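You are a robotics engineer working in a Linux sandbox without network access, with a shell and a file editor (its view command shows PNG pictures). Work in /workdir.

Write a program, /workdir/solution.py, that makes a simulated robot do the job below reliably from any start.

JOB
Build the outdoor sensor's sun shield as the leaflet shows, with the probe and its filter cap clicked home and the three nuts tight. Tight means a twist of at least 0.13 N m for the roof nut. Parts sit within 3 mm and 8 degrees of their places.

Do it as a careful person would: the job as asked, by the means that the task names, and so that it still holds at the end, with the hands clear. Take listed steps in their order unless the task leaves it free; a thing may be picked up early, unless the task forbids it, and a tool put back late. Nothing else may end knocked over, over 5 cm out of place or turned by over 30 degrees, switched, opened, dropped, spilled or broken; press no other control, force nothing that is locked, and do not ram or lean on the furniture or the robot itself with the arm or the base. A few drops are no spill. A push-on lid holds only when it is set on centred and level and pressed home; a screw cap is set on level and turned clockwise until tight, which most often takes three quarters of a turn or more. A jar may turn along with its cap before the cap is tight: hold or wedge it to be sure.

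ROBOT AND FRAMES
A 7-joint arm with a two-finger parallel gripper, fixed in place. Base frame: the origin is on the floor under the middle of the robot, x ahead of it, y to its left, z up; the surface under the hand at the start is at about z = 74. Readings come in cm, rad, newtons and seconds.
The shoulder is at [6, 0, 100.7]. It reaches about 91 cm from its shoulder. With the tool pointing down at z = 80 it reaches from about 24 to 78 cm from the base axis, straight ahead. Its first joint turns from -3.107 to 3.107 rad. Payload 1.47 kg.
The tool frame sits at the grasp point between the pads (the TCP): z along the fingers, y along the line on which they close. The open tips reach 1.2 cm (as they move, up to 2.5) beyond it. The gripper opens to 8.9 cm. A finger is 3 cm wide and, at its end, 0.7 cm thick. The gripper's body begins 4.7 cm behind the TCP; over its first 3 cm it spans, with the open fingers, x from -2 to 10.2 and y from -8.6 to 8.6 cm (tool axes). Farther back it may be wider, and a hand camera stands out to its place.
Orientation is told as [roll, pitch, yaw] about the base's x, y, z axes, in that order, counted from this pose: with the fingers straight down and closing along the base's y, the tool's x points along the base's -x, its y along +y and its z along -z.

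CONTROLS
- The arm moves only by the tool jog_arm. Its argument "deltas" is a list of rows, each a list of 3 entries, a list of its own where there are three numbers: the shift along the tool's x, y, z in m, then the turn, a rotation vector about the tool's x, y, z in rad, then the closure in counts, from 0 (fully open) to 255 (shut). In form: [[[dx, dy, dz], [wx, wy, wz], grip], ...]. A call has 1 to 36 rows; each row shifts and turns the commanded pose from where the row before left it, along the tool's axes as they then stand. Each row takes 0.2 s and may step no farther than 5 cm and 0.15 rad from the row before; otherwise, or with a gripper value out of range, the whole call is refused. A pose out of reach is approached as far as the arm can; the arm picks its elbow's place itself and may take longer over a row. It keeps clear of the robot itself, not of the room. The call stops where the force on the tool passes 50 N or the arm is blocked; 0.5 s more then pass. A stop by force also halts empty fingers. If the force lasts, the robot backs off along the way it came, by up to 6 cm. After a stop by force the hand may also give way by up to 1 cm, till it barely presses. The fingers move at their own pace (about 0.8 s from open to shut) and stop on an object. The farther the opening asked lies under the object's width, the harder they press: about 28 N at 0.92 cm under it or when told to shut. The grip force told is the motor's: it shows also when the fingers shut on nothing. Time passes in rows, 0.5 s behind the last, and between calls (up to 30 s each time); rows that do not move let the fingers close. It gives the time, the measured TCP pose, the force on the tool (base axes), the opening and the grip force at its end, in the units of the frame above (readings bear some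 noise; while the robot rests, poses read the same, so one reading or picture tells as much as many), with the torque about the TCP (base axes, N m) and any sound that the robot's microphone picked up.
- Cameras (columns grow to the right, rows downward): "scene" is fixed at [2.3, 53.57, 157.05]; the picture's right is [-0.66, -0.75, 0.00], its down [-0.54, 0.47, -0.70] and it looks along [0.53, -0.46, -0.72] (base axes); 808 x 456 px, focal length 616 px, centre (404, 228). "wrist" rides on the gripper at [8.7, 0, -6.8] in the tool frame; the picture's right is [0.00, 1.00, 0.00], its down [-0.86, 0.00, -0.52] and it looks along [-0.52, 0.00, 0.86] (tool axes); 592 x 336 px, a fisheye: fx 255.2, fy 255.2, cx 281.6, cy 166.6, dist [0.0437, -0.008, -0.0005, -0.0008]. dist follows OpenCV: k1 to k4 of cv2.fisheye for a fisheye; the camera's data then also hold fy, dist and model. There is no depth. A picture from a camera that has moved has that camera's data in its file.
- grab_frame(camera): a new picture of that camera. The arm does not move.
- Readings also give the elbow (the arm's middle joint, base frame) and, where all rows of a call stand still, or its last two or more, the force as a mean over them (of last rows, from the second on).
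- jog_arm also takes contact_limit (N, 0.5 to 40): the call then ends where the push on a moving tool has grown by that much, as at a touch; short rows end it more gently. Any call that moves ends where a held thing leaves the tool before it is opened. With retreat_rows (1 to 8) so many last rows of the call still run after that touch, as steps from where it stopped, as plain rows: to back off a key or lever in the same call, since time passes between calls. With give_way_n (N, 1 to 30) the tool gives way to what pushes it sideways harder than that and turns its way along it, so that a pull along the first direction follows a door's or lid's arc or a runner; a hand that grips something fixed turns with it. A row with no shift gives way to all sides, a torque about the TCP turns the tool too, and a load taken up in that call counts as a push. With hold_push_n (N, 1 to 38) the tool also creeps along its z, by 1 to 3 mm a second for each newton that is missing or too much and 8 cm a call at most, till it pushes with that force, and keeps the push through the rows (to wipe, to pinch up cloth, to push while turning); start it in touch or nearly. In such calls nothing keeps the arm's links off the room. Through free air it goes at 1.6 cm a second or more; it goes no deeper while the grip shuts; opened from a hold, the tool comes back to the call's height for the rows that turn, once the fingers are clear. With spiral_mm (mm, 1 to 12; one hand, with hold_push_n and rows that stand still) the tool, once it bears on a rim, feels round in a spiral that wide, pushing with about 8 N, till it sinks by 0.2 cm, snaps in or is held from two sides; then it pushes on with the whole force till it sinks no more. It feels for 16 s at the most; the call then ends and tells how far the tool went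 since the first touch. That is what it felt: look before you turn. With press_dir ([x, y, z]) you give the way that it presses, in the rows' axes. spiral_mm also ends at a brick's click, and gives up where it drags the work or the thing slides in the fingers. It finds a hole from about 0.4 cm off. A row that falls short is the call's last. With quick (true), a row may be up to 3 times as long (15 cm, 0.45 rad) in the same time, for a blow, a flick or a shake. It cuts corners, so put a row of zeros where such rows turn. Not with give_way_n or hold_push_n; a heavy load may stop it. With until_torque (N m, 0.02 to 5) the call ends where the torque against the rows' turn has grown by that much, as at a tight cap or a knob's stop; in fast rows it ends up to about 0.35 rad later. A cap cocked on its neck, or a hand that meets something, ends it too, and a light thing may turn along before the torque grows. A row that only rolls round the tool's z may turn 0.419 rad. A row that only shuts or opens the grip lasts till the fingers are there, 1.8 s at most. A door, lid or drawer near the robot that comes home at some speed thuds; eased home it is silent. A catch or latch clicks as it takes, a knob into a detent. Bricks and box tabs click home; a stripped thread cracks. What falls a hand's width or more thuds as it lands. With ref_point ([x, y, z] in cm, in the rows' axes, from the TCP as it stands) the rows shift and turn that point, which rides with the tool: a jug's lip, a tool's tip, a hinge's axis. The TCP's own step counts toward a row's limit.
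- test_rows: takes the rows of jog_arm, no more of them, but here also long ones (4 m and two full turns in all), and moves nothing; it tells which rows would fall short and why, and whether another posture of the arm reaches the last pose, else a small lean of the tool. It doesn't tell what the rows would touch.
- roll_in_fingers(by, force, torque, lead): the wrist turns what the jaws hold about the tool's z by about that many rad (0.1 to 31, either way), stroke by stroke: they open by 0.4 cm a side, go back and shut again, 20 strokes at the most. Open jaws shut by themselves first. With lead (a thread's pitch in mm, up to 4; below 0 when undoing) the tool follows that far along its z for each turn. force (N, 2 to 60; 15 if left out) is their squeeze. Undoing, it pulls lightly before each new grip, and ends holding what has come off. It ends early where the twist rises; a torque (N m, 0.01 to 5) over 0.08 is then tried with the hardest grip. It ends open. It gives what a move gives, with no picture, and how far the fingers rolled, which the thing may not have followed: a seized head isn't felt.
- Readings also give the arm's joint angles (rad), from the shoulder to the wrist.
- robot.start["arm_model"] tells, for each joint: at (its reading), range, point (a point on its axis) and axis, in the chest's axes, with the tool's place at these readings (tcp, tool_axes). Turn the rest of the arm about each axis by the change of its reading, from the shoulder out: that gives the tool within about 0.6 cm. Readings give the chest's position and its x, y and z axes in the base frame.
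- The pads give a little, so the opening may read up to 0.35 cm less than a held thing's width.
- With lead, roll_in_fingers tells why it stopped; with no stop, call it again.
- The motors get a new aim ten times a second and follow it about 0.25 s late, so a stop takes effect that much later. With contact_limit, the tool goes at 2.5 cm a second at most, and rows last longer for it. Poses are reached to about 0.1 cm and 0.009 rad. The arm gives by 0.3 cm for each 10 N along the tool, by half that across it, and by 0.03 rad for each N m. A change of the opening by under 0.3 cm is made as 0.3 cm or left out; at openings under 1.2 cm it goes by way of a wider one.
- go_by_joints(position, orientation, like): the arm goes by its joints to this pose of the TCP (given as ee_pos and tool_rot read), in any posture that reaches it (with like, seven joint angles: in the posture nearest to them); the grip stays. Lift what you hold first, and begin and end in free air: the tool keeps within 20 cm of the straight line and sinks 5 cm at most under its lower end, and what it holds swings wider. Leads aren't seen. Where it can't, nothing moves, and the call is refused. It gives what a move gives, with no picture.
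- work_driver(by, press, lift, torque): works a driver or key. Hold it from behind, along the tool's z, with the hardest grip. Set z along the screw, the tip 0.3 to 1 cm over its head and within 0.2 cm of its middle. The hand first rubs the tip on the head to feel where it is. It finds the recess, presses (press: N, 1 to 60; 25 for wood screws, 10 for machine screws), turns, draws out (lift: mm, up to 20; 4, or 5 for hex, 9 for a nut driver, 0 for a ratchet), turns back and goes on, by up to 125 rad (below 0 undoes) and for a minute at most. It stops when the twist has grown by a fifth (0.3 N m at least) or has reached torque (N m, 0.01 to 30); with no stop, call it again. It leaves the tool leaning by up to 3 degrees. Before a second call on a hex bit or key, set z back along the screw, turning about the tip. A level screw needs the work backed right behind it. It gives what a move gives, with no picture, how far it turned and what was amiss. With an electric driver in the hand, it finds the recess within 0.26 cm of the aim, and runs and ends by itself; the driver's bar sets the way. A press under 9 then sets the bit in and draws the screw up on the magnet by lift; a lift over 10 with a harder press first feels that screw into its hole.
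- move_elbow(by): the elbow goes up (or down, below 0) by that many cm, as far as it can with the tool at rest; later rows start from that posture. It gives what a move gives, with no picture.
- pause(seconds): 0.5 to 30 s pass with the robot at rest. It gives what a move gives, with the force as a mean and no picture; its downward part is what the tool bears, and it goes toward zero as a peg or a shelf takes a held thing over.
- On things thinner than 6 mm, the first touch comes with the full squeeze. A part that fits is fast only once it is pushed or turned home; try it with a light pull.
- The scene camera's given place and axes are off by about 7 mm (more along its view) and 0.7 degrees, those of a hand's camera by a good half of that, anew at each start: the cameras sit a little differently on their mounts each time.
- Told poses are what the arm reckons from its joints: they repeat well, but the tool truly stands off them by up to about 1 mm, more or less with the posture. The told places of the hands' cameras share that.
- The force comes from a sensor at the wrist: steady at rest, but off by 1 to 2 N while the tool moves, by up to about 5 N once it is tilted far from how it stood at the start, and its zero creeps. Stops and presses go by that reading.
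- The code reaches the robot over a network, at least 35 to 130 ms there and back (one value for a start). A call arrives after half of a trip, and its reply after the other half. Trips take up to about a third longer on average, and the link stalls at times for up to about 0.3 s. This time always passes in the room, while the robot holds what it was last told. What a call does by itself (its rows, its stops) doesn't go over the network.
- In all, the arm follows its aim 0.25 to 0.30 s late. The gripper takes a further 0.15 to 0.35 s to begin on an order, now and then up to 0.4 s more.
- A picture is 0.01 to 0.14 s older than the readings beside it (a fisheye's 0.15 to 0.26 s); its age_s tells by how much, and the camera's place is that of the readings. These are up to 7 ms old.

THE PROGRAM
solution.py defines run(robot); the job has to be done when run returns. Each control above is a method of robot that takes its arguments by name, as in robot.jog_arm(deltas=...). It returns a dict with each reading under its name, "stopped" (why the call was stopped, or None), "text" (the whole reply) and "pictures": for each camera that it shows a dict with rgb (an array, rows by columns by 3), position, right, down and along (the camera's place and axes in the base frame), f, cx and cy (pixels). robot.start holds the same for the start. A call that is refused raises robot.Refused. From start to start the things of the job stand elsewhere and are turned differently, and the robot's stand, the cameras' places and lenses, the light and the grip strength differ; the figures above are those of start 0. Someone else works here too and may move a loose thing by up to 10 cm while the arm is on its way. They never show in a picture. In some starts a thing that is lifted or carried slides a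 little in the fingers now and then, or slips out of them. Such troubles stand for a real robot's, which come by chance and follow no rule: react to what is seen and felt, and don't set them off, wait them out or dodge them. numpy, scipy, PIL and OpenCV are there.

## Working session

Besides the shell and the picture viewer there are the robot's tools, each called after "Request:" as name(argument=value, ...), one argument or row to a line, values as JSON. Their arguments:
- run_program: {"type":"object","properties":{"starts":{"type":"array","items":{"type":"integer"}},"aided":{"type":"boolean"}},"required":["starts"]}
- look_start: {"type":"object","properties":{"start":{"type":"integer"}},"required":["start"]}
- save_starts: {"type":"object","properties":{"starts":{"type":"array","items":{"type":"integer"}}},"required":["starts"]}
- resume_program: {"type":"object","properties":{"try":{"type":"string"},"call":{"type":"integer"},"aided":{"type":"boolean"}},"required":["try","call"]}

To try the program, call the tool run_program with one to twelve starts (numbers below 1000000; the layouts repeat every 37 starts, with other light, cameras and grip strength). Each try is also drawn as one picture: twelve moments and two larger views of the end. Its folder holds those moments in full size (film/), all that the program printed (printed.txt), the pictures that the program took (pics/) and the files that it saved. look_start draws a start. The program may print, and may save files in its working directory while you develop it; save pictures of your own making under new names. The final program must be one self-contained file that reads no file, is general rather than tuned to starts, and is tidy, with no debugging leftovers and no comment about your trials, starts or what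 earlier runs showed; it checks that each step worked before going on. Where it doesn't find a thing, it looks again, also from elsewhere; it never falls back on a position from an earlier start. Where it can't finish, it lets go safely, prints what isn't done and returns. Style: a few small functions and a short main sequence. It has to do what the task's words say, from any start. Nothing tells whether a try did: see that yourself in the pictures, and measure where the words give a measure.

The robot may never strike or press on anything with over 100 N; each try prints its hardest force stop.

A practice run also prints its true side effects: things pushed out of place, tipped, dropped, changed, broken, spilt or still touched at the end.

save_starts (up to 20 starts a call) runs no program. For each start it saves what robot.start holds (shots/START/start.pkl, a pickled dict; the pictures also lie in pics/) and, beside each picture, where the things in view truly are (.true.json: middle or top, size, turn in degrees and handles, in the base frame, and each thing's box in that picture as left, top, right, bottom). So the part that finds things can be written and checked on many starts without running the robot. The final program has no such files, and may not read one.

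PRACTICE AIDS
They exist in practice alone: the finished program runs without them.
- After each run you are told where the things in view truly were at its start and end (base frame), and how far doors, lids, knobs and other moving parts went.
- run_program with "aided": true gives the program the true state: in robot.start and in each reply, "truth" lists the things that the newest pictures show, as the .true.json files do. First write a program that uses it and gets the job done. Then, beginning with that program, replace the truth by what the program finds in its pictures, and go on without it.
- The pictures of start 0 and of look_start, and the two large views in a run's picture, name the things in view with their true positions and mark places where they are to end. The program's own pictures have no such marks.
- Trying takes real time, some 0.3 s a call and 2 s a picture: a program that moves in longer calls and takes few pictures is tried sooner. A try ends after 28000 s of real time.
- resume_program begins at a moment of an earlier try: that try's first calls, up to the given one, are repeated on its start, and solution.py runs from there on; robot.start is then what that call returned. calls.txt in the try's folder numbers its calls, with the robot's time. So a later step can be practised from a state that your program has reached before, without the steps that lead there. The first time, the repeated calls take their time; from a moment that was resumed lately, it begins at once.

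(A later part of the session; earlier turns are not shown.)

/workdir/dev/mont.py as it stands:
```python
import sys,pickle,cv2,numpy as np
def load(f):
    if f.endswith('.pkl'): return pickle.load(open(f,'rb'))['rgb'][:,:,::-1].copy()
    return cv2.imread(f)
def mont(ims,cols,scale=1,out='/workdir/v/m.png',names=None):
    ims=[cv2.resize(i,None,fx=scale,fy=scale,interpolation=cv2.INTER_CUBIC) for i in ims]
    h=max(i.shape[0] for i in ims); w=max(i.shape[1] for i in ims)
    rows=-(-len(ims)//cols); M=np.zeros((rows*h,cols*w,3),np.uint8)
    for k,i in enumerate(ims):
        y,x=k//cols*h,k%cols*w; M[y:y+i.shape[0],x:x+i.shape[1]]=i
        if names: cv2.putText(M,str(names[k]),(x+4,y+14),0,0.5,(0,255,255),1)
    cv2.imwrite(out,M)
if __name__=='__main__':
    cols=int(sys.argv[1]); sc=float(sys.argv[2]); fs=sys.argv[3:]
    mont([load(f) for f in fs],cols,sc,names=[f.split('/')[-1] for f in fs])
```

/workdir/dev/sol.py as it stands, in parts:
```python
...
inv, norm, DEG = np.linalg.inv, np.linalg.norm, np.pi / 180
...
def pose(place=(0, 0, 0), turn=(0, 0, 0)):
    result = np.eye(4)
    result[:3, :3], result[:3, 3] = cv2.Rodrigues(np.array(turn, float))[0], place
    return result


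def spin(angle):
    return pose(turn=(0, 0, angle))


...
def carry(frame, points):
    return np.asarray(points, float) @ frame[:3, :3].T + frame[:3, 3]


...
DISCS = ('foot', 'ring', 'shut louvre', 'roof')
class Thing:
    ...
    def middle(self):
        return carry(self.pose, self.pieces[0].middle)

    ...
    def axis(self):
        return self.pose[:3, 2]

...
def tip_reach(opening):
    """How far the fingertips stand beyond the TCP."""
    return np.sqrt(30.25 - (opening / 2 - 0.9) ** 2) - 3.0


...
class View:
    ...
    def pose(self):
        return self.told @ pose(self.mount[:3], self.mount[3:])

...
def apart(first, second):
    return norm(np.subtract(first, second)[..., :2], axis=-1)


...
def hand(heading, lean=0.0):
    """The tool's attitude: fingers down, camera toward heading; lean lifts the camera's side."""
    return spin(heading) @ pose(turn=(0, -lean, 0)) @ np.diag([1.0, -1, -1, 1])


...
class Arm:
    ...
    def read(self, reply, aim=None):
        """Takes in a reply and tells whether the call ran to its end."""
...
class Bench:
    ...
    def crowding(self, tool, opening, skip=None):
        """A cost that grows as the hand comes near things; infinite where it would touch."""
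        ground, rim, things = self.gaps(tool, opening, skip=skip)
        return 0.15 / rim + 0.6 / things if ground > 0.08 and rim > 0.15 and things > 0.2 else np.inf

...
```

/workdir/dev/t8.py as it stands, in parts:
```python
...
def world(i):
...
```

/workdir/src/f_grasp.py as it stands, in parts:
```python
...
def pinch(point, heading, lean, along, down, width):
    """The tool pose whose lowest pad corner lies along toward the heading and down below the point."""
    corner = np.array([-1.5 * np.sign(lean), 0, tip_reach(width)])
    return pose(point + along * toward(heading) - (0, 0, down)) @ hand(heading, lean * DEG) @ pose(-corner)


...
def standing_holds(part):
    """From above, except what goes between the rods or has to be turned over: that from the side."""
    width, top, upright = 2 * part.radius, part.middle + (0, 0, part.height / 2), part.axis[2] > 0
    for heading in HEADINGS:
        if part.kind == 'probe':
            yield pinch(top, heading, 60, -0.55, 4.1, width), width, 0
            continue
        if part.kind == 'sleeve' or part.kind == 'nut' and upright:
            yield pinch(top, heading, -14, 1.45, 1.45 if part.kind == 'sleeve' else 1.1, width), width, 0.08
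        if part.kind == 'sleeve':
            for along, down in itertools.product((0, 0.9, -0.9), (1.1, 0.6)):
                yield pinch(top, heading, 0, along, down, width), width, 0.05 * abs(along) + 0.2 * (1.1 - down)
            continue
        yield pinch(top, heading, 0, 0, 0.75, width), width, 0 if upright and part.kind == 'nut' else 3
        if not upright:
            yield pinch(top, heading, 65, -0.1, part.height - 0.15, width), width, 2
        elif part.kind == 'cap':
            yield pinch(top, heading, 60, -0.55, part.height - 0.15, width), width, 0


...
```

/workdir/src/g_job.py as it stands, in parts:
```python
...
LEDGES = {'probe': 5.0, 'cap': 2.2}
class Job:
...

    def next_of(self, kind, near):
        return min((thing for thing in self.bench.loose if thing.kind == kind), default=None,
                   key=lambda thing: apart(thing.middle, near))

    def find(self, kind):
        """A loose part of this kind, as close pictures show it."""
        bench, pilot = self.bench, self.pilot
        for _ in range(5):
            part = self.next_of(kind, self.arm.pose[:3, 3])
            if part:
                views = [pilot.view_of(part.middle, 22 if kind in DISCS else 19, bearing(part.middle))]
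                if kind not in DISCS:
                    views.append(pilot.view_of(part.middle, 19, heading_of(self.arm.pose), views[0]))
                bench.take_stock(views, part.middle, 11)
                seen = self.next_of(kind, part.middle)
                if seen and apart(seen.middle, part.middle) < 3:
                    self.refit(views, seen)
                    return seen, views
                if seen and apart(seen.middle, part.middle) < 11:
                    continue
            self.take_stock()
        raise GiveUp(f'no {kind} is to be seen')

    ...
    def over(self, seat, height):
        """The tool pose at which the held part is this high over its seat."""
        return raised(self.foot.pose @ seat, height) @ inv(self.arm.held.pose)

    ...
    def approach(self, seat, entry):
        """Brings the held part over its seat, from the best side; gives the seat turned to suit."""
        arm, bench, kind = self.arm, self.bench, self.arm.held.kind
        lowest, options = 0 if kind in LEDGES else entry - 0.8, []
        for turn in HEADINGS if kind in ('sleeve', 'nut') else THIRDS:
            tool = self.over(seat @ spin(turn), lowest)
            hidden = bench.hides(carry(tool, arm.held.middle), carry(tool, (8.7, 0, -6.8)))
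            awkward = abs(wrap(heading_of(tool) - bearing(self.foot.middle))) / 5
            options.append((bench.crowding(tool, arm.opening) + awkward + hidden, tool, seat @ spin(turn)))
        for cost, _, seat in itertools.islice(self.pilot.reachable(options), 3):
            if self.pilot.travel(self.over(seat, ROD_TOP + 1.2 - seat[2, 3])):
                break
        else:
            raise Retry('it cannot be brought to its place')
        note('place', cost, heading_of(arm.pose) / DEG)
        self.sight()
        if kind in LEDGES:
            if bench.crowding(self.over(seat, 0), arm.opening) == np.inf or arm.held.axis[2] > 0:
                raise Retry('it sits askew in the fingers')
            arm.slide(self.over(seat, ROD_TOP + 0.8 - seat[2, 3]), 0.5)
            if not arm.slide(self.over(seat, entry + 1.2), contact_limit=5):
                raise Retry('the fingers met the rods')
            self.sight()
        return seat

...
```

```bash
cd /workdir; cat src/b_vision.py src/c_find.py
```

```text
# ---------------------------------------------------------------- pictures and fitting

def sample(image, pixels):
    flat = np.float32(pixels).reshape(-1, pixels.shape[-2], 2)
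    values = cv2.remap(image, flat, None, cv2.INTER_LINEAR, borderMode=cv2.BORDER_REPLICATE)
    return values.reshape(pixels.shape[:-1] + image.shape[2:])


class View:
    """A picture with its camera. mount corrects the camera's told pose and is shared by all wrist views."""

    def __init__(self, picture, mount=None, tool=None, opening=0.0):
        self.rgb, self.tool, self.opening = np.float32(picture['rgb']), tool, opening
        self.mount = np.zeros(6) if mount is None else mount
        left, _, right = np.linalg.svd(np.column_stack([picture[name] for name in ('right', 'down', 'along')]))
        self.told = pose(picture['position'])
        self.told[:3, :3] = left @ right
        self.focal = np.array([picture['f'], picture.get('fy', picture['f'])])
        self.centre = np.array([picture['cx'], picture['cy']])
        self.bend = np.r_[picture['dist'][::-1], 1] if picture.get('model') == 'fisheye' else None

    @property
    def pose(self):
        return self.told @ pose(self.mount[:3], self.mount[3:])

    @property
    def eye(self):
        return self.pose[:3, 3]

    def project(self, points):
        local = carry(inv(self.pose), points)
        angle = np.arctan2(norm(local[..., :2], axis=-1), local[..., 2])
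        radius = np.tan(np.minimum(angle, 1.5)) if self.bend is None else angle * np.polyval(self.bend, angle ** 2)
        return unit(local[..., :2]) * radius[..., None] * self.focal + self.centre

    def sees(self, points, blockers=(), owner=None):
        """Which points lie in the picture, hidden neither by the fingers nor by the blockers."""
        pixels, eye = self.project(points), self.eye
        seen = np.all((pixels > 4) & (pixels < np.array(self.rgb.shape[1::-1]) - 5), -1)
        if self.tool is not None:
            seen &= norm(pixels - self.centre, axis=-1) < 275
            start = carry(inv(self.tool), eye)
            rays = carry(inv(self.tool), points) - start + 1e-9
            for low, high in hand_boxes(self.opening)[:-2]:
                pad = 0.0 if owner and norm(owner.middle - self.tool[:3, 3]) < 5 else 0.25
                ends = np.stack([(low - (0.25, pad, 0.25) - start) / rays, (high + (0.25, pad, 0.25) - start) / rays])
                seen &= ends.min(0).max(-1) > np.minimum(ends.max(0).min(-1), 0.99)
        for thing in blockers:
            local = carry(inv(thing.pose), points[seen])
            rays = unit(carry(inv(thing.pose), eye) - local)
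            free = np.ones(len(local), bool)
            for piece in thing.pieces:
                nearest = np.sum((piece.middle - local) * rays, -1)
                near = norm(local + nearest[:, None] * rays - piece.middle, axis=-1) < piece.size + 0.2
                if piece.heights[-1] > piece.heights[0] and near.any():
                    steps = np.maximum(nearest[near, None] + np.linspace(-1, 1, 48) * piece.size, 0.1)
                    gaps = piece.gap(local[near, None] + steps[..., None] * rays[near, None])
                    free[near] &= gaps.min(1) > (-0.02 if thing is owner else 0.15)
            seen[seen] = free
        return seen

    def outline(self, thing, blockers=None, pieces=None):
        """The thing's visible edge points, their pixels, the edges' normals in the picture and in space."""
        eye = carry(inv(thing.pose), self.eye)
        points, tangents = map(np.vstack, zip(*[piece.edges(eye) for piece in pieces or thing.pieces]))
        points, tangents = carry(thing.pose, points), tangents @ thing.pose[:3, :3].T
        seen = self.sees(points, [] if blockers is None else {thing, *blockers}, thing)
        points, tangents = points[seen], tangents[seen]
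        pixels = self.project(points)
        slopes = (self.project(points[:, None] + 0.01 * np.eye(3)) - pixels[:, None]) / 0.01
        normals = unit(np.einsum('ni,nij->nj', tangents, slopes))[:, ::-1] * (1, -1)
        return points, pixels, normals, np.einsum('nij,nj->ni', slopes, normals)

    def find_edges(self, pixels, normals, reach):
        """Offset along each normal of the best edge within reach (pixels), and how clear it is (0 to 1)."""
        if not len(pixels):
            return np.zeros(0), np.zeros(0)
        steps = np.arange(-reach - 2, reach + 2.1, 0.5)
        lines = pixels[:, None] + steps[:, None] * normals[:, None]
        along = (normals[:, ::-1] * (0.7, -0.7))[:, None]
        profiles = sum(sample(self.rgb, lines + side * along) for side in (-1, 0, 1)) / 3
        slope = norm(gaussian_filter1d(profiles, 1.0, axis=1, order=1, mode='nearest'), axis=-1)[:, 3:-3] * 2
        before, peak, after = slope[:, :-2], slope[:, 1:-1], slope[:, 2:]
        offsets = steps[4:-4] + 0.25 * (before - after) / np.minimum(before - 2 * peak + after, -1e-3)
        clear = ((peak >= before) & (peak > after)) * peak ** 2 / (peak ** 2 + 15 ** 2)
        best = np.arange(len(pixels)), np.argmax(clear * np.exp(-0.3 * (steps[4:-4] / reach) ** 2), 1)
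        return np.clip(offsets[best], -reach - 1, reach + 1), clear[best]


def agreement(views, thing, blockers=None, pieces=None):
    """The share of the thing's visible edges that the pictures show where they are expected."""
    found = [view.find_edges(*view.outline(thing, blockers, pieces)[1:3], 1.0)[1] for view in views]
    return np.concatenate(found).sum() / (sum(map(len, found)) + 5)


def fit(views, groups, blockers=(), reaches=(5, 4, 3, 2, 1.5, 1.5), mount_play=None):
    """Moves each group of things as one body until its edges lie on those in the pictures.

    groups holds (things, play): how far they may shift along and turn about the base's axes, as six
    spreads or a covariance. With mount_play the wrist camera's mount is corrected too.
    """
    plays = [play for _, play in groups] + [np.full(6, 1e-6) if mount_play is None else mount_play]
    stiffness, total = np.zeros((6 * len(plays),) * 2), np.zeros(6 * len(plays))
    for k, play in enumerate(map(np.array, plays)):
        stiffness[6 * k:6 * k + 6, 6 * k:6 * k + 6] = inv(play if play.ndim == 2 else np.diag(play ** 2))
    for reach in reaches:
        rows, offsets, weights = [np.zeros((0, len(total)))], [np.zeros(0)], [np.zeros(0)]
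        for view, (k, (things, _)) in itertools.product(views, enumerate(groups)):
            for thing in things:
                points, pixels, normals, pulls = view.outline(thing, [*things, *blockers])
                offset, clear = view.find_edges(pixels, normals, reach)
                row, axes = np.zeros((len(points), len(total))), view.pose[:3, :3]
                row[:, 6 * k:6 * k + 6] = np.hstack([pulls, np.cross(points - things[0].middle, pulls)])
                row[:, -6:] = -np.hstack([pulls @ axes, np.cross(points - view.eye, pulls) @ axes])
                rows.append(row), offsets.append(offset), weights.append(clear)
        rows, offsets, weights = np.vstack(rows), np.concatenate(offsets), np.concatenate(weights)
        step = np.zeros(len(total))
        for _ in range(5):
            weighted = rows.T * (weights / (1 + ((offsets - rows @ step) / (0.3 * reach)) ** 2))
            step = np.linalg.solve(weighted @ rows + stiffness, weighted @ offsets - stiffness @ total)
        total += step
        for (things, _), change in zip(groups, step.reshape(-1, 6)):
            move(things, pose(things[0].middle + change[:3], change[3:]) @ pose(-things[0].middle))
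        views[0].mount += step[-6:] * (mount_play is not None)


# ---------------------------------------------------------------- finding things

def play(across, up, tilt, yaw):
    """Spreads of a pose for fit(): cm across and up, degrees of tilt and yaw."""
    return np.array([across, across, up, tilt * DEG, tilt * DEG, yaw * DEG]) + 1e-5


def level_grid(centre, span, cell):
    steps = np.arange(-round(span / cell), round(span / cell) + 1) * cell
    return centre + np.stack(np.meshgrid(steps, steps, [0.0]), -1)[:, :, 0]


def circle(radius, height, count=24):
    return radius * toward(np.linspace(0, 2 * np.pi, count, endpoint=False)) + (0, 0, height)


def apart(first, second):
    return norm(np.subtract(first, second)[..., :2], axis=-1)


def paint(mask, outlines):
    for outline in outlines:
        cv2.fillConvexPoly(mask, cv2.convexHull(np.int32(np.round(outline * 8))), 1, shift=3)
    return mask


def slices(thing, shrink=0.0):
    """The thing as convex slices, each given by the points of its two circles."""
    for piece in thing.pieces:
        heights = np.clip(piece.heights, piece.heights[0] + shrink, piece.heights[-1] - shrink)
        circles = [carry(thing.pose, piece.at + circle(*place)) for place in zip(piece.radii - shrink, heights)]
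        yield from (np.vstack(circles[k:k + 2]) for k in np.flatnonzero(np.diff(heights)))


def open_pixels(view, things):
    """1 where the picture shows neither these things, nor the fingers, nor the lens's rim."""
    outlines = [view.project(points) for thing in things for points in slices(thing)]
    mask = paint(np.zeros(view.rgb.shape[:2], np.uint8), outlines)
    if view.tool is not None:
        for low, high in hand_boxes(view.opening)[:-2]:
            paint(mask, [view.project(carry(view.tool, list(itertools.product(*np.linspace(low, high, 4).T))))])
        mask[norm(np.indices(mask.shape)[::-1].T - view.centre, axis=-1).T > 280] = 1
    mask[[0, -1]] = mask[:, [0, -1]] = 1
    return np.float32(1 - cv2.dilate(mask, np.ones((5, 5))))


@functools.lru_cache(8)
def tints(view):
    """Per pixel, from -1 (no) to 1 (yes): whether it is board green, orange or ochre, black, or blue."""
    red, green, blue = np.moveaxis(cv2.GaussianBlur(view.rgb, (0, 0), 0.7), -1, 0)
    greenness, warmth = (green - red) / (green + red + 10), (red - blue) / (red + blue + 20)
    blueness = np.minimum((blue - green) / (blue + green + 20) - 0.14, greenness) / 0.06
    board = np.minimum((greenness - 0.13) / 0.05, -blueness)
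    shade = green / np.median(green[board > 1]) if np.any(board > 1) else green / 90
    black = np.min([np.maximum(-board, (0.3 - shade) / 0.1), (1 - shade) / 0.15, (0.15 - warmth) / 0.08], 0)
    signs = dict(board=board, warm=(warmth - 0.22) / 0.1, black=np.maximum(black, blueness), blue=blueness)
    return {name: np.clip(sign, -1, 1) for name, sign in signs.items()}


def filling(view, part):
    """How well the picture shows a small part's colour where the part is expected, from -1 to 1."""
    mask = paint(np.zeros(view.rgb.shape[:2], np.float32), map(view.project, slices(part, 0.1))) * open_pixels(view, [])
    return np.sum(mask * tints(view)['warm' if part.kind in ('cap', 'sleeve') else 'black']) / (mask.sum() + 1)


def laid_flat(views, images, grid):
    return [sample(image, view.project(grid)) for view, image in zip(views, images)]


def shade_of(view, thing, radius, height):
    return np.median(sample(view.rgb, view.project(carry(thing.pose, circle(radius, height))))[..., 0])


def nearest_view(views, point):
    return max(views, key=lambda view: view.sees(point + 4 * toward(THIRDS)).sum() - norm(view.eye - point) / 100)


def find_board(views, around):
    """The green board's frame, x pointing away from the robot, and its half sizes."""
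    grid = level_grid((*around[:2], BOARD), 66, 0.15)
    votes = sum(sample(tints(view)['board'] * open_pixels(view, []), view.project(grid))
                / norm(grid - view.eye, axis=-1) ** 4 for view in views)
    green = cv2.morphologyEx(np.uint8(votes > 0), cv2.MORPH_OPEN, np.ones((9, 9)))
    count, labels, stats, _ = cv2.connectedComponentsWithStats(cv2.dilate(green, np.ones((15, 15))))
    if count < 2 or stats[1:, 4].max() < 25000:
        return None
    cells = grid[(labels == 1 + stats[1:, 4].argmax()) & (green > 0), :2]
    corners = cv2.boxPoints(cv2.minAreaRect(np.float32(cells)))
    depth, length = sorted([corners[1] - corners[0], corners[2] - corners[1]], key=norm)
    centre = corners.mean(0)
    frame = pose((*centre, BOARD), (0, 0, bearing(depth * np.sign(depth @ centre))))
    return frame, np.array([norm(depth), norm(length)]) / 2 + 0.15


def find_circles(views, radius, centre, span, hidden=()):
    """(strength, middle) of the level circles of this radius around the centre, at its height."""
    cell, best = 0.25, 0
    grid, offsets = level_grid(centre, span + radius, cell), level_grid(0, radius + 1, cell)
    band = np.exp(-((norm(offsets, axis=-1) - radius) / 0.25) ** 2)
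    double = 2 * np.arctan2(offsets[..., 1], offsets[..., 0])
    for view in views:
        flat, seen = laid_flat([view] * 2, (view.rgb, open_pixels(view, hidden)), grid)
        slopes = (cv2.Scharr(flat, -1, 1, 0) + 1j * cv2.Scharr(flat, -1, 0, 1)) / 32
        edges = (slopes ** 2).sum(-1) / ((np.abs(slopes) ** 2).sum(-1) + 12 ** 2) * seen
        best = np.maximum(best, (cv2.filter2D(edges.real, -1, band * np.cos(double))
                                 + cv2.filter2D(edges.imag, -1, band * np.sin(double))) / band.sum())
    peaks = (best > 0.3) & (best == cv2.dilate(best, np.ones((21, 21)))) & (apart(grid, centre) < span)
    return sorted(zip(best[peaks], grid[peaks]), key=lambda found: -found[0])


def find_turn(views, thing, blockers=None):
    """The turn about its axis that brings a disc's holes, or the foot's rods, onto those in the pictures."""
    options = [Thing(thing.kind, thing.pose @ spin(angle)) for angle in np.arange(-60, 60, 2) * DEG]
    best = max(options, key=lambda option: agreement(views, option, blockers, option.pieces[1:]))
    return best.pose @ inv(thing.pose)


def find_discs(views, centre, span, bench):
    """The loose rings, the shut louvre and the roof around the centre."""
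    found, discs = [], []
    for kind in ('ring', 'roof'):
        circles = find_circles(views, SHAPES[kind][0].radii[0], (*centre[:2], BOARD + 0.2), span, bench.built)
        found += [(strength, middle, kind) for strength, middle in circles if bench.beyond(middle) < 1]
    for _, middle, kind in sorted(found, key=lambda option: -option[0]):
        disc, view = Thing(kind, pose((*middle[:2], BOARD))), nearest_view(views, middle)
        if any(apart(other.middle, middle) < 4 for other in discs + bench.built):
            continue
        if kind == 'ring' and shade_of(view, disc, 1.2, 2.4) > 0.75 * shade_of(view, disc, 4.6, 1.0):
            disc = Thing('shut louvre', disc.pose)
        fit([view], [([disc], play(0.5, 0.02, 3, 0))], bench.built, (4, 3, 2))
        disc.pose = find_turn([view], disc) @ disc.pose
        fit([view], [([disc], play(0.2, 0.02, 3, 5))], bench.built, (2, 1.5))
        if agreement([view], disc, bench.built) > 0.3:
            discs.append(disc)
    return discs


def find_foot(views, built, span):
    """Moves the foot, with all that is built on it, to where the pictures show it; tells whether they do."""
    foot, top = built[0], [thing for thing in built if thing.kind in DISCS][-1]
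    radius, height = (4.59, 1.78) if top is foot else (top.pieces[0].radii[0], 0.2)
    for _, middle in find_circles(views, radius, carry(top.pose, (0, 0, height)), span)[:3]:
        moved = Thing(top.kind, pose((*(middle - top.pose[:3, 3])[:2], 0)) @ top.pose)
        moved.pieces = moved.pieces[:1]
        fit(views, [([moved], play(0.5, 0, 0, 0))], (), (5, 4, 3, 2))
        shown, moved.pieces = agreement(views, moved, []), top.pieces
        motion = find_turn(views, moved) @ moved.pose @ inv(top.pose)
        stack = [Thing(thing.kind, motion @ thing.pose) for thing in built]
        if shown > 0.25 and (top is foot or agreement(views, stack[0], stack) > 0.25):
            move(built, motion)
            return True
    return False


def resting(kind, place, tilt, heading=0.0):
    """A small part at rest with its middle over the place: upright (tilt 0), lying, or upside down."""
    part = Thing(kind, pose(place, (0, 0, heading)) @ pose(turn=(0, tilt, 0)) @ pose(-SHAPES[kind][0].middle))
    part.pose = raised(part.pose, part.radius if part.lying else part.height / 2)
    if kind == 'probe' and not part.lying:
        part.pose, part.pieces = raised(part.pose, 0.2), part.pieces + SHAPES['holder']
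    return part


def best_match(views, signs, options, spot):
    """Shifts each option over the flattened pictures; gives the one that best fills its tint, and how well."""
    cell, best = 0.1, (0, 0, None)
    span, leeway = (7, 3) if options[0].kind == 'probe' else (3.5, 1.2)
    sheets, shifts = laid_flat(views, signs, level_grid(spot, span + leeway, cell)), level_grid(0, leeway, cell)
    for thing in options:
        scores, area, parts = 0, 1, list(slices(thing, 0.08))
        for view, sheet in zip(views, sheets):
            shadows = [view.eye + (points - view.eye) * (spot[2] - view.eye[2]) / (points[:, 2:] - view.eye[2])
                       for points in parts]
            mask = paint(np.zeros((2 * round(span / cell) + 1,) * 2, np.float32),
                         [(shadow - spot + span)[:, :2] / cell for shadow in shadows])
            scores = scores + cv2.matchTemplate(sheet, mask, cv2.TM_CCORR)
            area = area + cv2.matchTemplate(np.abs(sheet), mask, cv2.TM_CCORR)
        top = np.unravel_index(scores.argmax(), scores.shape)
        if scores[top] > best[0]:
            best, thing.pose = (scores[top], scores[top] / area[top], thing), pose(shifts[top]) @ thing.pose
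    return best[2], best[1]


def kinds_at(view, tint, spot):
    """The kinds of small part that the colours around the spot allow."""
    pixels = view.project(level_grid(spot, 1.0 if tint == 'warm' else 5.5, 0.1))
    if tint == 'black':
        near_blue = np.sum(sample(tints(view)['blue'], pixels) > 0) > 20
        return ['probe'] * int(near_blue) + ['nut', 'peg']
    weights = np.maximum(sample(tints(view)['warm'], pixels).ravel(), 1e-6)
    red, green, blue = np.average(sample(view.rgb, pixels).reshape(-1, 3), 0, weights)
    return ['sleeve' if red - green > 0.52 * (red - blue) else 'cap']


def attitudes(kind):
    """The (tilt, heading) pairs in which a small part can rest and look different."""
    turn = {'peg': 0, 'cap': 180, 'sleeve': 180}.get(kind, 360)
    return [(0, 0)] + [(np.pi / 2, heading * DEG) for heading in range(0, turn, 15)] + [(np.pi, 0)] * (kind == 'nut')


def find_small(views, centre, span, bench, known):
    """The probe, the cap, the sleeves, the nuts and empty pegs around the centre."""
    grid, things = level_grid((*centre[:2], BOARD + 0.3), span, 0.2), []
    inside = (apart(grid, centre) < span) & (bench.beyond(grid) < 0)
    for tint in ('warm', 'black'):
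        hidden = bench.built + (known + things) * (tint == 'black')
        signs = [tints(view)[tint] * open_pixels(view, hidden) for view in views]
        votes = cv2.GaussianBlur(sum(laid_flat(views, signs, grid)), (0, 0), 1.5) * inside
        for _ in range(16):
            if votes.max() < 0.3:
                break
            spot = grid[np.unravel_index(votes.argmax(), votes.shape)]
            votes[apart(grid, spot) < 1] = 0
            floors = set(bench.surface(level_grid(spot, 1.2, 1.2)).ravel())
            options = [resting(kind, (*spot[:2], floor), *attitude) for floor in floors
                       for kind in kinds_at(nearest_view(views, spot), tint, spot) for attitude in attitudes(kind)]
            thing, fill = best_match(views, signs, options, spot)
            if fill > 0.4:
                things.append(thing)
                signs = [sign * open_pixels(view, [thing]) for view, sign in zip(views, signs)]
                votes = np.minimum(votes, cv2.GaussianBlur(sum(laid_flat(views, signs, grid)), (0, 0), 1.5))
    return things


def find_mouth(view, cap):
    """Makes the cap's mouth its lower end, if the picture looks at one of its ends."""
    facing = unit(view.eye - cap.middle) @ cap.axis
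    end = cap.height * (facing > 0)
    if abs(facing) > 0.65 and view.sees(carry(cap.pose, circle(0.3, end)), owner=cap).all():
        hollow = shade_of(view, cap, 0.2, end) < 0.6 * shade_of(view, cap, 0.67, end)
        note('mouth', facing, shade_of(view, cap, 0.2, end), shade_of(view, cap, 0.67, end))
        cap.pose, cap.either_way = cap.reversed().pose if hollow == (facing > 0) else cap.pose, False
```

```bash
cd /workdir; cat dev/h.py dev/main.py dev/rec.py dev/t8.py dev/t9.py dev/t13.py; ls; ls runs 2>/dev/null | tail -30
```

```text
import sys,glob,pickle,types,os,time
sys.path[:0]=['/workdir/dev','/workdir']
def build():
    src=''.join(open(f).read() for f in sorted(glob.glob('/workdir/src/[a-z]_*.py'))); t='/workdir/dev/sol%d.tmp'%os.getpid(); open(t,'w').write(src); os.replace(t,'/workdir/dev/sol.py')
build()
from sol import *
from mont import mont
np.set_printoptions(suppress=True,linewidth=170,precision=3)
def old(f,mount):
    d=pickle.load(open('/workdir/runs/'+f+'.pkl','rb')); T=np.eye(4)
    if 'R' in d: T[:3,:3]=d['R']; T[:3,3]=d['p']
    else: T[:3,:3]=np.column_stack([d['right'],d['down'],d['along']]); T=View(d).told@inv(CAM)
    v=View(d,mount,T,d.get('width',8.89)); v.truth=d.get('truth'); return v
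CAM=pose((8.7,0,-6.8)); CAM[:3,:3]=np.array([[0,1,0],[-.8555,0,-.5179],[-.5179,0,.8555]]).T
def draw(v,things,at=None,half=60,scale=4,blockers=(),reach=1.5):
    im=np.uint8(v.rgb[:,:,::-1]); 
    if at is None: o=np.zeros(2,int)
    else:
        o=np.round(v.project(np.array(at,float))).astype(int)-half; im=cv2.copyMakeBorder(im,*[600]*4,0)[o[1]+600:o[1]+600+2*half,o[0]+600:o[0]+600+2*half]
    im=cv2.resize(im,None,fx=scale,fy=scale,interpolation=cv2.INTER_CUBIC)
    for t in things:
        P,uv,n,_=v.outline(t,[*things,*blockers]); e,c=v.find_edges(uv,n,reach)
        for p,ee,cc in zip((uv-o+.5)*scale-.5,e,c):
            cv2.circle(im,(int(round(p[0])),int(round(p[1]))),1 if scale>2 else 0,(0,0,255) if cc<.3 else (0,255,0) if abs(ee)<.5 else (0,200,255),-1)
    return im
def show(t): return '%s %s yaw %.1f axis %s'%(t.kind,t.pose[:3,3],bearing(t.pose[:3,0])/DEG,t.axis)
def dims(V,things,blockers,reach=2):
    """per-circle (radius,height) refinement over several things of one kind"""
    R={}
    for d in things:
      for v in V:
        for j,pc in enumerate(d.pieces):
            P,uv,n,pull=v.outline(d,blockers,[pc]); e,c=v.find_edges(uv,n,reach); L=carry(inv(d.pose),P)-pc.at; r=np.hypot(L[:,0],L[:,1]); out=unit(L*[1,1,0])@d.pose[:3,:3].T
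            C=[*zip(pc.radii,pc.heights),(pc.bore,pc.heights[-1]),(pc.bore,pc.heights[0])]
            for k in range(len(P)):
                key=[(rr,hh) for rr,hh in C if abs(r[k]-rr)<1e-3 and abs(L[k,2]-hh)<1e-4] or [(round(r[k],2),-1)]
                R.setdefault((j>0,)+key[0],[]).append((pull[k]@out[k],pull[k]@d.axis,e[k],c[k]))
    for k,x in sorted(R.items()):
        x=np.array(x); w=x[:,3].copy()
        for it in range(6):
            s=np.linalg.solve((x[:,:2].T*w)@x[:,:2]+np.eye(2),(x[:,:2].T*w)@x[:,2]); w=x[:,3]/(1+((x[:,2]-x[:,:2]@s)/.5)**2)
        print('  ',d.kind,np.array(k[1:]),'->',k[1:]+s,'n',len(x),'clear %.2f'%x[:,3].mean(),'mad %.2f'%np.median(np.abs(x[:,2]-x[:,:2]@s)))
from rec import load
def views_of(run,mount=None):
    """wrist views of a recorded run, with .n (call number) and .truth"""
    R=load(run); mount=np.zeros(6) if mount is None else mount; V=[]; last=None; truth=[]
    for n,(name,k,o) in enumerate(R):
        if isinstance(o,str): continue
        if 'ee_pos' in o: last=o
        for t in o.get('truth',[]):
            if not any(u['name']==t['name'] and norm(np.subtract(u['centre'],t['centre']))<.3 for u in truth): truth.append(t)
        if name in('start','grab_frame') and 'wrist' in o['pictures']:
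            T=pose(last['ee_pos'],Rotation.from_euler('xyz',last['tool_rot']).as_rotvec())@hand(np.pi)
            v=View(o['pictures']['wrist'],mount,T,last['width']); v.n=n; V.append(v)
    return V,View(R[0][2]['pictures']['scene']),truth
NAMES={'shield foot':'foot','louvre ring':'ring','shut louvre':'shut louvre','shield roof':'roof','sensor probe':'probe','filter cap':'cap','roof sleeve':'sleeve','roof nut':'nut'}
def versus(things,truth):
    out=[]
    for t in things:
        c=[u for u in truth if NAMES.get(u['name'])==t.kind]
        m=carry(t.pose,(0,0,max(p.heights[-1] for p in t.pieces)/2))
        u=min(c,key=lambda u:norm(m-u['centre'])) if c else None
        if u is None or norm(m-u['centre'])>1.5: out.append('%s?%s'%(t.kind,m.round(1))); continue
        s='%s%s'%(t.kind[:2],(10*(m-u['centre'])).round().astype(int))
        if t.kind in DISCS: s+='%+.0f'%(wrap(bearing(t.pose[:3,0])-(u['yaw']+90)*DEG,120*DEG)/DEG)
        tilt=np.arccos(np.clip(t.axis[2],-1,1))/DEG
        if tilt>3 or u['tilt']: s+=' T%.0f/%.0f'%(tilt,u['tilt'])
        out.append(s)
    return ' '.join(out)
class Replay:
    """feeds recorded replies back in order"""
    class Refused(Exception): pass
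    def __init__(s,run,at=0): s.R=load(run); s.start=s.R[0][2]; s.n=at
    def __getattr__(s,name):
        def call(**k):
            s.n+=1; nm,_,o=s.R[s.n]; assert nm==name,(s.n,nm,name)
            if isinstance(o,str): raise s.Refused(o)
            return o
        return call
def state(run,k):
    return pickle.load(open(glob.glob('/workdir/runs/%s/state%02d_*'%(run,k))[0],'rb'))
def at_call(run,n,mount):
    """the wrist view of call n and the truth that came with it"""
    R=load(run); last=[o for _,_,o in R[:n+1] if not isinstance(o,str) and 'ee_pos' in o][-1]; o=R[n][2]
    T=pose(last['ee_pos'],Rotation.from_euler('xyz',last['tool_rot']).as_rotvec())@hand(np.pi)
    return View(o['pictures']['wrist'],mount,T,last['width']),o.get('truth',[])
def pics(run,what,step=None):
    """call numbers of the pictures taken by a function, within a step"""
    out=[]; k=-1
    for l in open('/workdir/runs/%s/log.txt'%run):
        if l.startswith('== step'): k=int(l.split()[2])
        w=l.split()
        if len(w)>2 and w[1]=='pic' and w[2].startswith(what) and step in(None,k): out.append(int(w[0][1:]))
    return out
def flat(v,c,a,lu=1.8,lw=1.3):
    """picture laid on the plane through a part's axis, with mm ticks"""
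    c=np.array(c,float); s=unit(np.cross(a,v.eye-c)); u=np.arange(-lu,lu,.01); w=np.arange(-lw,lw,.01)
    g=c+u[None,:,None]*a+w[:,None,None]*s
    im=np.uint8(np.clip(cv2.remap(v.rgb,np.float32(v.project(g)),None,cv2.INTER_CUBIC)/255,0,1)**.7*255)[:,:,::-1].copy()
    for k in range(0,len(u),10): cv2.line(im,(k,0),(k,14 if (k-round(lu*100))%50==0 else 6),(0,255,255))
    for k in range(0,len(w),10): cv2.line(im,(0,k),(14 if (k-round(lw*100))%50==0 else 6,k),(0,255,255))
    return im
def sightings(name,runs,far=24):
    out=[]
    for run in runs:
        m=state(run,0)[0].arm.mount; R=load(run); last=None
        for n,(a,b,o) in enumerate(R):
            if isinstance(o,str): continue
            if 'ee_pos' in o: last=o
            if a=='grab_frame' and 'wrist' in o['pictures']:
                T=pose(last['ee_pos'],Rotation.from_euler('xyz',last['tool_rot']).as_rotvec())@hand(np.pi); v=View(o['pictures']['wrist'],m,T,last['width']); v.n=n; v.run=run
                out+=[(v,t) for t in o.get('truth',[]) if t['name']==name and norm(v.eye-t['centre'])<far]
    return out
"""development wrapper: records, logs, saves and restores the job's state"""
import sys,os,pickle,traceback,time,glob,json
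sys.path.insert(0,'/workdir/dev')
import sol
from sol import *
from rec import Rec
np.set_printoptions(suppress=True,linewidth=200,precision=2)
def run(robot):
    cfg=json.load(open('/workdir/dev/cfg.json')); robot=Rec(robot); first=0; robot.end=time.time()+60*cfg.get('minutes',120)
    sol.note=lambda *w: robot.log('   >',*[round(float(x),2) if isinstance(x,(float,np.floating)) else x for x in w])
    sol.print=lambda *w: (print(*w),robot.log('   !!',*w))
    t0=time.process_time()
    try:
        if robot.start['time']>1:
            job,first,robot.n,_=pickle.load(open(glob.glob('/workdir/runs/%s/state%02d_*'%tuple(cfg['state']))[0],'rb')); job.arm.robot=robot
            job.arm.__dict__.setdefault('clicks',0); job.__dict__.setdefault('rounds',1); job.bench.__dict__.setdefault('failed',[]); job.arm.read(robot.start)
            for t,st in zip(job.bench.built[1:],leaflet()): t.pose[2,3]=job.foot.pose[2,3]+st[1][2,3]
        else:
            job=Job(robot); job.get_to_know(); robot.log('   > mount',job.arm.mount*[1,1,1,100,100,100],[t.kind for t in job.bench.loose])
        for k,step in list(enumerate(leaflet()))[first:cfg.get('until',99)]:
            job.arm.rise(0); job.arm.robot=None
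            pickle.dump((job,k,robot.n,job.arm.reply['ee_pos']),open('state%02d_c%d_t%.1f.pkl'%(k,robot.n-1,job.arm.reply['time']),'wb')); job.arm.robot=robot
            robot.log('== step',k,step[0],'cpu %.0f'%(time.process_time()-t0))
            if k in cfg.get('skip',[]): continue
            job.build(*step)
            if robot.truth: robot.log('   T',[(t['name'][-6:],t['centre'],t['tilt']) for t in robot.truth if apart(t['centre'],job.foot.middle)<5 and (step[0].split()[-1] in t['name'] or 'foot' in t['name'])][-4:])
        print('done',job.arm.reply['time'])
    except Exception:
        tb=traceback.format_exc(); robot.log(tb); print(tb.splitlines()[-1])
"""recording proxy used while developing"""
import pickle,time,traceback,numpy as np
class Rec:
    def __init__(s,r):
        s.r=r; s.start=r.start; s.Refused=r.Refused; s.f=open('rec.pkl','wb'); s.lg=open('log.txt','w'); s.n=0; s.t=0; s.truth=None; s.end=time.time()+1e6; s.dump('start',{},r.start)
    def dump(s,name,k,o): pickle.dump((name,k,o),s.f); s.f.flush()
    def log(s,*a): print(*a,file=s.lg,flush=True)
    def __getattr__(s,name):
        def call(**k):
            s.n+=1
            if time.time()>s.end: raise TimeoutError('wall clock guard')
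            try: o=getattr(s.r,name)(**k)
            except s.r.Refused as e:
                s.dump(name,k,str(e)); s.log('#%d'%s.n,name,'REFUSED',str(e)[:200],k); raise
            s.dump(name,k,dict(o)); s.truth=o.get('truth',s.truth)
            who='<'.join(f.name for f in traceback.extract_stack()[-2:-7:-1] if f.name not in('<genexpr>','slide','rise','swing','look'))
            if name=='grab_frame': s.log('#%d'%s.n,'pic',who); return o
            std={'stopped','text','time','ee_pos','tool_rot','ft_force','moment','width','grip_force','joint angles','elbow',"joints allow a turn about the tool's z of",'chest position','chest axes','truth','pictures','mean force'}
            s.log('#%d'%s.n,name[:3],who,'t%.0f'%o['time'],time.strftime('%H%M%S'),o['ee_pos'],'F',o['ft_force'],'w',o['width'],(o['stopped'] or '')[:70],{k[:14]:str(v)[:90] for k,v in o.items() if k not in std and not k.startswith('stop')} or '')
            return o
        return call
def load(run):
    out=[]; f=open('/workdir/runs/%s/rec.pkl'%run,'rb')
    while True:
        try: out.append(pickle.load(f))
        except (EOFError,pickle.UnpicklingError): return out
from h import *
from tr import truth
class R: pass
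def world(i):
    r=R(); r.start=pickle.load(open(f'shots/{i}/start.pkl','rb')); arm=Arm(r); T=truth(i); f=[t for t in T if t['name']=='shield foot'][0]
    F=pose((*f['centre'][:2],75),(0,0,(f['yaw']+90)*DEG))
    v=[View(r.start['pictures']['scene'])]; fr,_=find_board(v,arm.pose[:3,3]); yaw=-45*DEG if i==16 else 0
    b=Bench(pose(f['centre'][:2]+[75],(0,0,yaw))@pose((6,0,0)),np.array([15.75,39.7])); b.built=[Thing('foot',F)]
    for t in T:
        k=NAMES[t['name']]
        if k=='foot': continue
        if k in DISCS: b.loose.append(Thing(k,pose((*t['centre'][:2],75),(0,0,(t['yaw']+90)*DEG))))
        else:
            floor=b.surface(np.array(t['centre'])); b.loose.append(resting(k,(*t['centre'][:2],floor),round(t['tilt']/90)*np.pi/2,(t['yaw']+90)*DEG))
    return arm,b
if __name__=='__main__':
  for i in map(int,sys.argv[1:]):
    arm,b=world(i); P=Pilot(arm,b); out=[]; t0=time.time()
    for kind,seat,entry in leaflet():
        t=next((t for t in b.loose if t.kind==kind),None)
        if t:
            g=next(P.reachable(grasps(b,t)),None)
            if g is None: out.append('NONE %s %s'%(kind,t.middle))
            elif g.cost>1.6 and kind not in('cap','shut louvre'): out.append('%s%s %.1f'%(kind[:3],'L' if t.lying else '',g.cost))
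            elif kind in('nut','sleeve'): out.append('%s%.0f/%.1f'%(kind[0],np.arcsin(g.tool[2,0])/DEG,b.gaps(g.tool,g.opening,skip=t)[2]))
            b.loose.remove(t)
        b.built.append(Thing(kind,b.built[0].pose@seat))
    print(i,'%.0fs'%(time.time()-t0),*out)
from h import *
from t8 import world
for i in (1,16,27):
    arm,b=world(i); F=b.built[0]; b.loose=[]; P=Pilot(arm,b); out=[]
    for k,(kind,seat,entry) in enumerate(leaflet()):
      for lying in ([0,1] if kind in('cap','sleeve','probe') else [0]):
        part=resting(kind,F.pose[:3,3]+(5,20,0),lying*np.pi/2,2.) if kind not in DISCS else Thing(kind,pose(F.pose[:3,3]+(0,20,0)))
        g=min(grasps(b,part),key=lambda g:g.cost); held=as_gripped(part,g.tool); assert not g.detours
        opts=[]
        for turn in THIRDS if kind in DISCS else HEADINGS:
            tool=raised(F.pose@seat@spin(turn),entry-.8 if kind not in('probe','cap') else 0)@inv(held.pose)
            opts.append((b.crowding(tool,g.width)+abs(wrap(heading_of(tool)-bearing(F.middle)))/5+b.hides(carry(tool,held.middle),carry(tool,(8.7,0,-6.8))),tool,turn))
        o=list(P.reachable(opts)); 
        h=next((h for h in np.arange(0,entry,.1) if b.crowding(raised(F.pose@seat@spin(o[0][2]),h)@inv(held.pose),g.width+.55)<np.inf),-1) if o else -1
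        out.append('%s%s:%d,%.1f,%.0f,h%.1f'%(kind[:2],'L'*lying,len(o),o[0][0],heading_of(o[0][1])/DEG,h) if o else 'NONE '+kind)
      b.built.append(Thing(kind,F.pose@seat))
    print(i,*out)
from h import *
from t8 import world
arm,b=world(15); P=Pilot(arm,b); F=b.built[0]
b.loose=[t for t in b.loose if t.kind in('sleeve','nut','roof')]
for kind,seat,entry in leaflet()[:9]: b.built.append(Thing(kind,F.pose@seat))
print(F.middle,[(t.kind,t.middle) for t in b.loose]); t=[t for t in b.loose if t.kind=='sleeve'][0]; print(carry(inv(b.frame),t.middle),b.half)
G=[(min(b.gaps(tool,w+.7,skip=t)),np.round(b.gaps(tool,w+.7,skip=t),2),round(heading_of(tool)/DEG),d) for tool,w,d in standing_holds(t)]
for g in sorted(G,key=lambda g:-g[0])[:6]: print(g)
dev
pics
runs
shots
solution.py
src
start0
t2.py
tr.py
v
007_start2
007_start4
008_start10
008_start2
008_start4
009_start10
009_start18
009_start31
010_start13
010_start15
010_start16
010_start17
010_start27
010_start28
010_start29
010_start8
011_start1
011_start15
011_start17
011_start27
011_start3
011_start4
012_start1
012_start17
012_start27
012_start3
013_start1
014_start1
015_start1
016_start1
```

```bash
cd /workdir; python3 dev/t13.py; cat tr.py; ls shots/15 shots/15/pics 2>/dev/null
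```

```text
[ 57.  -10.   76.5] [('sleeve', array([ 46.4, -11.1,  74.9])), ('sleeve', array([55.5,  0. , 75.9])), ('sleeve', array([60.5,  0. , 75.9])), ('roof', array([ 67.5 , -30.  ,  76.26])), ('nut', array([ 44.6 , -13.8 ,  74.99])), ('nut', array([46.1  , -6.6  , 75.095]))]
[-16.6  -1.1  -0.1] [15.75 39.7 ]
(np.float64(0.16907290828438776), array([0.19, 0.29, 0.17]), 165, 0.14500000000000005)
(np.float64(0.0696306440550957), array([0.19, 0.29, 0.07]), 195, 0.10000000000000003)
(np.float64(0.01941013404903469), array([0.19, 0.29, 0.02]), 105, 0.14500000000000005)
(np.float64(0.014405668216819656), array([0.19, 0.31, 0.01]), 90, 0.10000000000000003)
(np.float64(0.014405668216819656), array([0.19, 0.31, 0.01]), 90, 0.14500000000000005)
(np.float64(0.014405668216819656), array([0.19, 0.31, 0.01]), 270, 0.10000000000000003)
import json,pickle
def truth(i):
    out=[]
    for c in('scene','wrist'):
        for t in json.load(open(f'shots/{i}/pics/000_{c}.true.json'))['things']:
            if not any(o['name']==t['name'] and o['centre']==t['centre'] for o in out): out.append(t)
    return out
if __name__=='__main__':
  for i in range(37):
    s=pickle.load(open(f'shots/{i}/start.pkl','rb'))
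    print('##',i,s['ee_pos'],s['tool_rot'])
    d={}
    for t in truth(i):
        d.setdefault(t['name'],[]).append('(%g,%g,%g y%g%s)'%(*t['centre'],t['yaw'],' T%g'%t['tilt'] if t['tilt'] else ''))
    for k in sorted(d): print('   ',k,' '.join(d[k]))
shots/15:
pics
start.pkl

shots/15/pics:
000_scene.json
000_scene.png
000_scene.true.json
000_wrist.json
000_wrist.png
000_wrist.true.json
```

View /workdir/shots/15/pics/000_wrist.png

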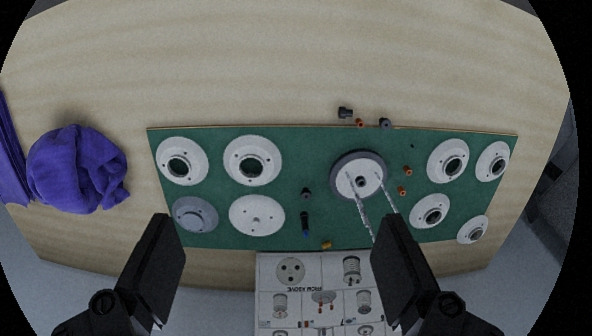

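```bash
cd /workdir; cat > dev/t14.py <<'E'
from h import *
from t8 import world
for i in range(37):
    arm,b=world(i); F=b.built[0]
    print(i,' | '.join('%s%s %s'%(t.kind[:3],'L' if t.lying else 'U' if t.axis[2]<0 else '',(carry(inv(b.frame),t.middle)+(6,0,0))[:2].round(1)) for t in b.loose if t.kind not in DISCS and (t.lying or t.axis[2]<0 or t.middle[2]<75.3 or abs(abs((carry(inv(b.frame),t.middle))[1])-10)>.3)))
E
python3 dev/t14.py
```

```text
0 sle [-9.3  5.6] | sleL [-11.7  10. ] | capL [14.2 -4.3]
1 capL [12.3  1.3]
2 capL [13.6 -4.6] | nut [-10.8 -10.4]
3 sleL [-11.8   8.5] | capL [16.8  7.3] | nut [-10.9 -10.1]
4 sle [-8.8 -5.5] | capL [14.6 -0.6] | nut [-10.8   4.4]
5 sle [-8.8  5.1] | capL [16.3  0.7]
6 sle [-10.9   5.9] | capL [12.6  4.5] | nut [-10.8  -3. ]
7 sle [-9.6  5.6] | capL [20.4 -1.7]
8 sle [-10.8   9.8] | sle [20.  27.2] | capL [14.3 -6.3]
9 nut [-10.9   2.8]
10 capL [ 8.  -5.4] | nut [-10.9  -8.2]
11 capL [13.   1.2]
12 capL [13.5  3.5]
13 sleL [-11.8   1.3] | sle [-10.7   7.4] | capL [19.6  0.6]
14 sle [-10.7  -1. ] | capL [19.   9.6] | nut [-10.9  -9.1]
15 sle [-10.6  -1.1] | capL [19.  -4.2] | nutL [-12.4  -3.8] | nut [-10.9   3.4]
16 sleL [-12.5   2.3] | capL [ 20.6 -18.5] | nut [-8.9 -5.2]
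17 sleL [-10.9   8.9] | sle [-11.   -3.6] | capL [14.9 -2.6] | nut [-10.8   3.4]
18 sle [-9.4  4.8] | capL [14.  -0.9] | nut [-10.8  11. ]
19 capL [ 9.6 -5.5] | nut [-10.9  -8.9]
20 sleL [-11.9  -3. ] | sle [-10.6  -9.1] | capL [18.5 -5.9]
21 sle [-11.   -2.1] | capL [18.4 -5.4] | nut [-8.4 -5.5]
22 sleL [-12.3   5.6] | capL [18.9 -1.8] | nut [-10.8  -8. ]
23 capL [16.8  4.3] | nut [-11.   -9.9]
24 sle [-10.8  -4.9] | capL [20.2 -1.1]
25 sle [-10.7   8.5] | capL [19.5  7. ]
26 sle [-9.4  5.4] | sleL [-12.3  -6.3] | capL [13.2 -0.4] | nut [-10.8 -10.1]
27 capL [12.8  2.6] | nutU [-15.   -5.6] | nut [-10.9   3.9]
28 capL [14.7  3.2] | nutL [-11.8  10.5]
29 sle [-10.8  -2.3] | sle [-11.7  -6.9] | capL [10.7  5.3]
30 sleL [-12.8   9.3] | capL [17.2 -1. ]
31 capL [12.3 -5.9]
32 sle [-11.   -0.2] | capL [19.5  1.5] | nut [-9.5 -5.6]
33 sle [-10.8  -0.1] | sle [-10.9   4.4] | capL [17.1  6.4]
34 sle [-10.    4.8] | capL [17.2 -6. ]
35 sleL [-12.6  -5. ] | capL [17.8  5.7]
36 sle [-10.9  -0.8] | capL [ 15.7 -10.3]
```

```bash
cd /workdir; python3 - <<'E'
import re
p='src/f_grasp.py'; s=open(p).read()
old=s[s.index("        if part.kind == 'sleeve' or part.kind == 'nut' and upright:"):s.index("        yield pinch(top, heading, 0, 0, 0.75, width)")]
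new='''        if part.kind == 'sleeve' or part.kind == 'nut' and upright:
            depths = (1.1, 0.6) if part.kind == 'sleeve' else (0.75,)
            for lean, aside, down in itertools.product((0, -12, -24), (0, 0.8, -0.8), depths):
                tool = pose(top - (0, 0, down)) @ hand(heading, lean * DEG) @ pose((aside, 0, -tip_reach(width)))
                yield tool, width, abs(lean) / 200 + abs(aside) / 15 + 0.2 * (depths[0] - down)
            continue
'''
s=s.replace(old,new).replace("yield pinch(top, heading, 0, 0, 0.75, width), width, 0 if upright and part.kind == 'nut' else 3","yield pinch(top, heading, 0, 0, 0.75, width), width, 3")
open(p,'w').write(s)
p='src/g_job.py'; s=open(p).read()
s=s.replace('''    def next_of(self, kind, near):
        return min((thing for thing in self.bench.loose if thing.kind == kind), default=None,
                   key=lambda thing: apart(thing.middle, near))
''','''    def next_of(self, kind, near, handicap=0):
        """The nearest loose part of this kind; one that lies on its side counts as so much farther."""
        return min((thing for thing in self.bench.loose if thing.kind == kind), default=None,
                   key=lambda thing: apart(thing.middle, near) + handicap * thing.lying)
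''').replace("part = self.next_of(kind, self.arm.pose[:3, 3])","part = self.next_of(kind, self.arm.pose[:3, 3], 100)")
s=s.replace('''        lowest, options = 0 if kind in LEDGES else entry - 0.8, []
''','''        lowest, options = 0 if kind in LEDGES else entry - 0.8, []
        probe = bench.built[-1] if kind == 'cap' else None
''').replace("options.append((bench.crowding(tool, arm.opening) + awkward + hidden, tool, seat @ spin(turn)))","options.append((bench.crowding(tool, arm.opening, probe) + awkward + hidden, tool, seat @ spin(turn)))").replace("if bench.crowding(self.over(seat, 0), arm.opening) == np.inf","if bench.crowding(self.over(seat, 0), arm.opening, probe) == np.inf")
open(p,'w').write(s)
E
python3 -c "import sys;sys.path.insert(0,'dev');import h"
(python3 dev/t8.py $(seq 0 2 36) > v/t8a.txt 2>&1 &  python3 dev/t8.py $(seq 1 2 35) > v/t8b.txt 2>&1; wait); cat v/t8a.txt v/t8b.txt | sort -n
```

```text
0 6s s0/1.7 s-24/2.7 s-30/6.5 n0/1.8 n-12/1.9
1 7s s0/1.6 s-12/1.8 s-12/2.5 n0/1.8 n-12/1.9
2 7s s0/1.6 s-12/1.8 s-12/2.5 n0/3.2 n-12/1.9
3 6s s-30/5.1 s-12/1.8 s-12/2.5 n0/3.5 n-12/1.9
4 7s s0/1.8 s-12/2.2 s-12/2.5 n-12/2.9 n-12/1.9
5 7s s0/1.8 s-12/2.0 s-12/2.5 n0/1.8 n-12/1.9
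6 7s s0/1.8 s-12/3.9 s-12/2.5 n-12/3.7 n-12/3.3
7 7s rin 3.8 s-24/2.9 s-12/1.8 s-12/2.6 roo 3.7 n0/1.8 n-12/1.9
8 6s s0/2.2 s-12/2.1 s0/106.8 n0/1.8 n-12/1.9
9 7s rin 3.7 s0/1.6 s-12/1.8 s-12/2.5 n-12/3.0 n-12/1.9
10 7s s0/1.6 s-12/1.8 s-12/2.5 n0/2.2 n-12/1.9
11 7s s0/1.6 s-12/1.8 s-12/2.6 n0/1.8 n-12/1.9
12 7s rin 3.7 s0/1.6 s-12/1.8 s-12/2.5 roo 3.7 n0/1.7 n-12/2.0
13 6s s-30/2.8 s-12/2.1 s0/2.0 n0/1.8 n-12/1.9
14 7s rin 3.7 s0/1.8 s-12/2.9 s-12/2.5 n-24/1.3 n0/2.8
15 7s rin 3.7 sle 2.2 s-12/1.8 s-12/2.5 nutL 4.0 n-12/3.0
16 6s s-30/4.0 s-12/1.9 s-12/2.6 roo 3.7 n-12/2.2 n-12/1.8
17 6s sleL 7.1 s-12/2.1 s0/1.7 n-12/2.9 n-12/1.9
18 7s s-12/2.2 s-12/1.8 s-12/2.5 n0/3.7 n-12/1.9
19 7s s0/1.6 s-12/1.8 s-12/2.5 roo 3.7 n-24/1.3 n0/2.7
20 6s s-30/2.9 s0/1.9 s-12/2.5 n0/1.8 n-12/1.9
21 7s s0/1.6 s-12/2.1 s0/1.1 n-12/2.0 n-12/1.9
22 6s s-30/4.8 s-12/1.8 s-12/2.5 n0/1.2 n0/2.0
23 7s s0/1.6 s-12/1.8 s-12/2.5 n0/3.4 n-12/1.9
24 7s s-12/3.4 s-12/1.8 s-12/2.5 n0/1.8 n-12/1.9
25 7s s0/1.7 s0/1.5 s-12/2.5 roo 3.7 n0/1.8 n-12/1.9
26 6s s-24/2.6 sleL 1.6 s-12/2.5 n0/3.4 n-12/1.9
27 7s rin 4.0 s0/1.6 s-12/1.8 s-12/2.5 roo 3.7 nut 6.4 n-12/3.0
28 7s s0/1.6 s-12/1.8 s-12/2.5 n-12/3.7 nutL 3.7
29 8s rin 4.0 sle 1.6 s0/2.0 s-12/2.5 n0/1.8 n-12/1.9
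30 6s s0/1.8 s-30/7.1 s-12/2.5 n0/1.8 n-12/1.9
31 8s s0/1.6 s-12/1.8 s-12/2.5 n0/1.8 n-12/1.9
32 7s s0/1.3 s-12/1.8 s-12/2.5 n-12/2.5 n-12/1.9
33 7s s0/1.4 s-12/2.1 s-12/3.8 roo 3.7 n0/1.8 n-12/1.9
34 7s rin 3.7 s0/1.9 sle 1.7 s-12/2.5 n0/1.8 n-12/1.9
35 6s s-30/3.8 s-12/1.8 s-12/2.5 n0/1.8 n-12/1.9
36 7s s0/1.8 s-12/3.8 s-12/2.5 n0/1.8 n-12/1.9
```

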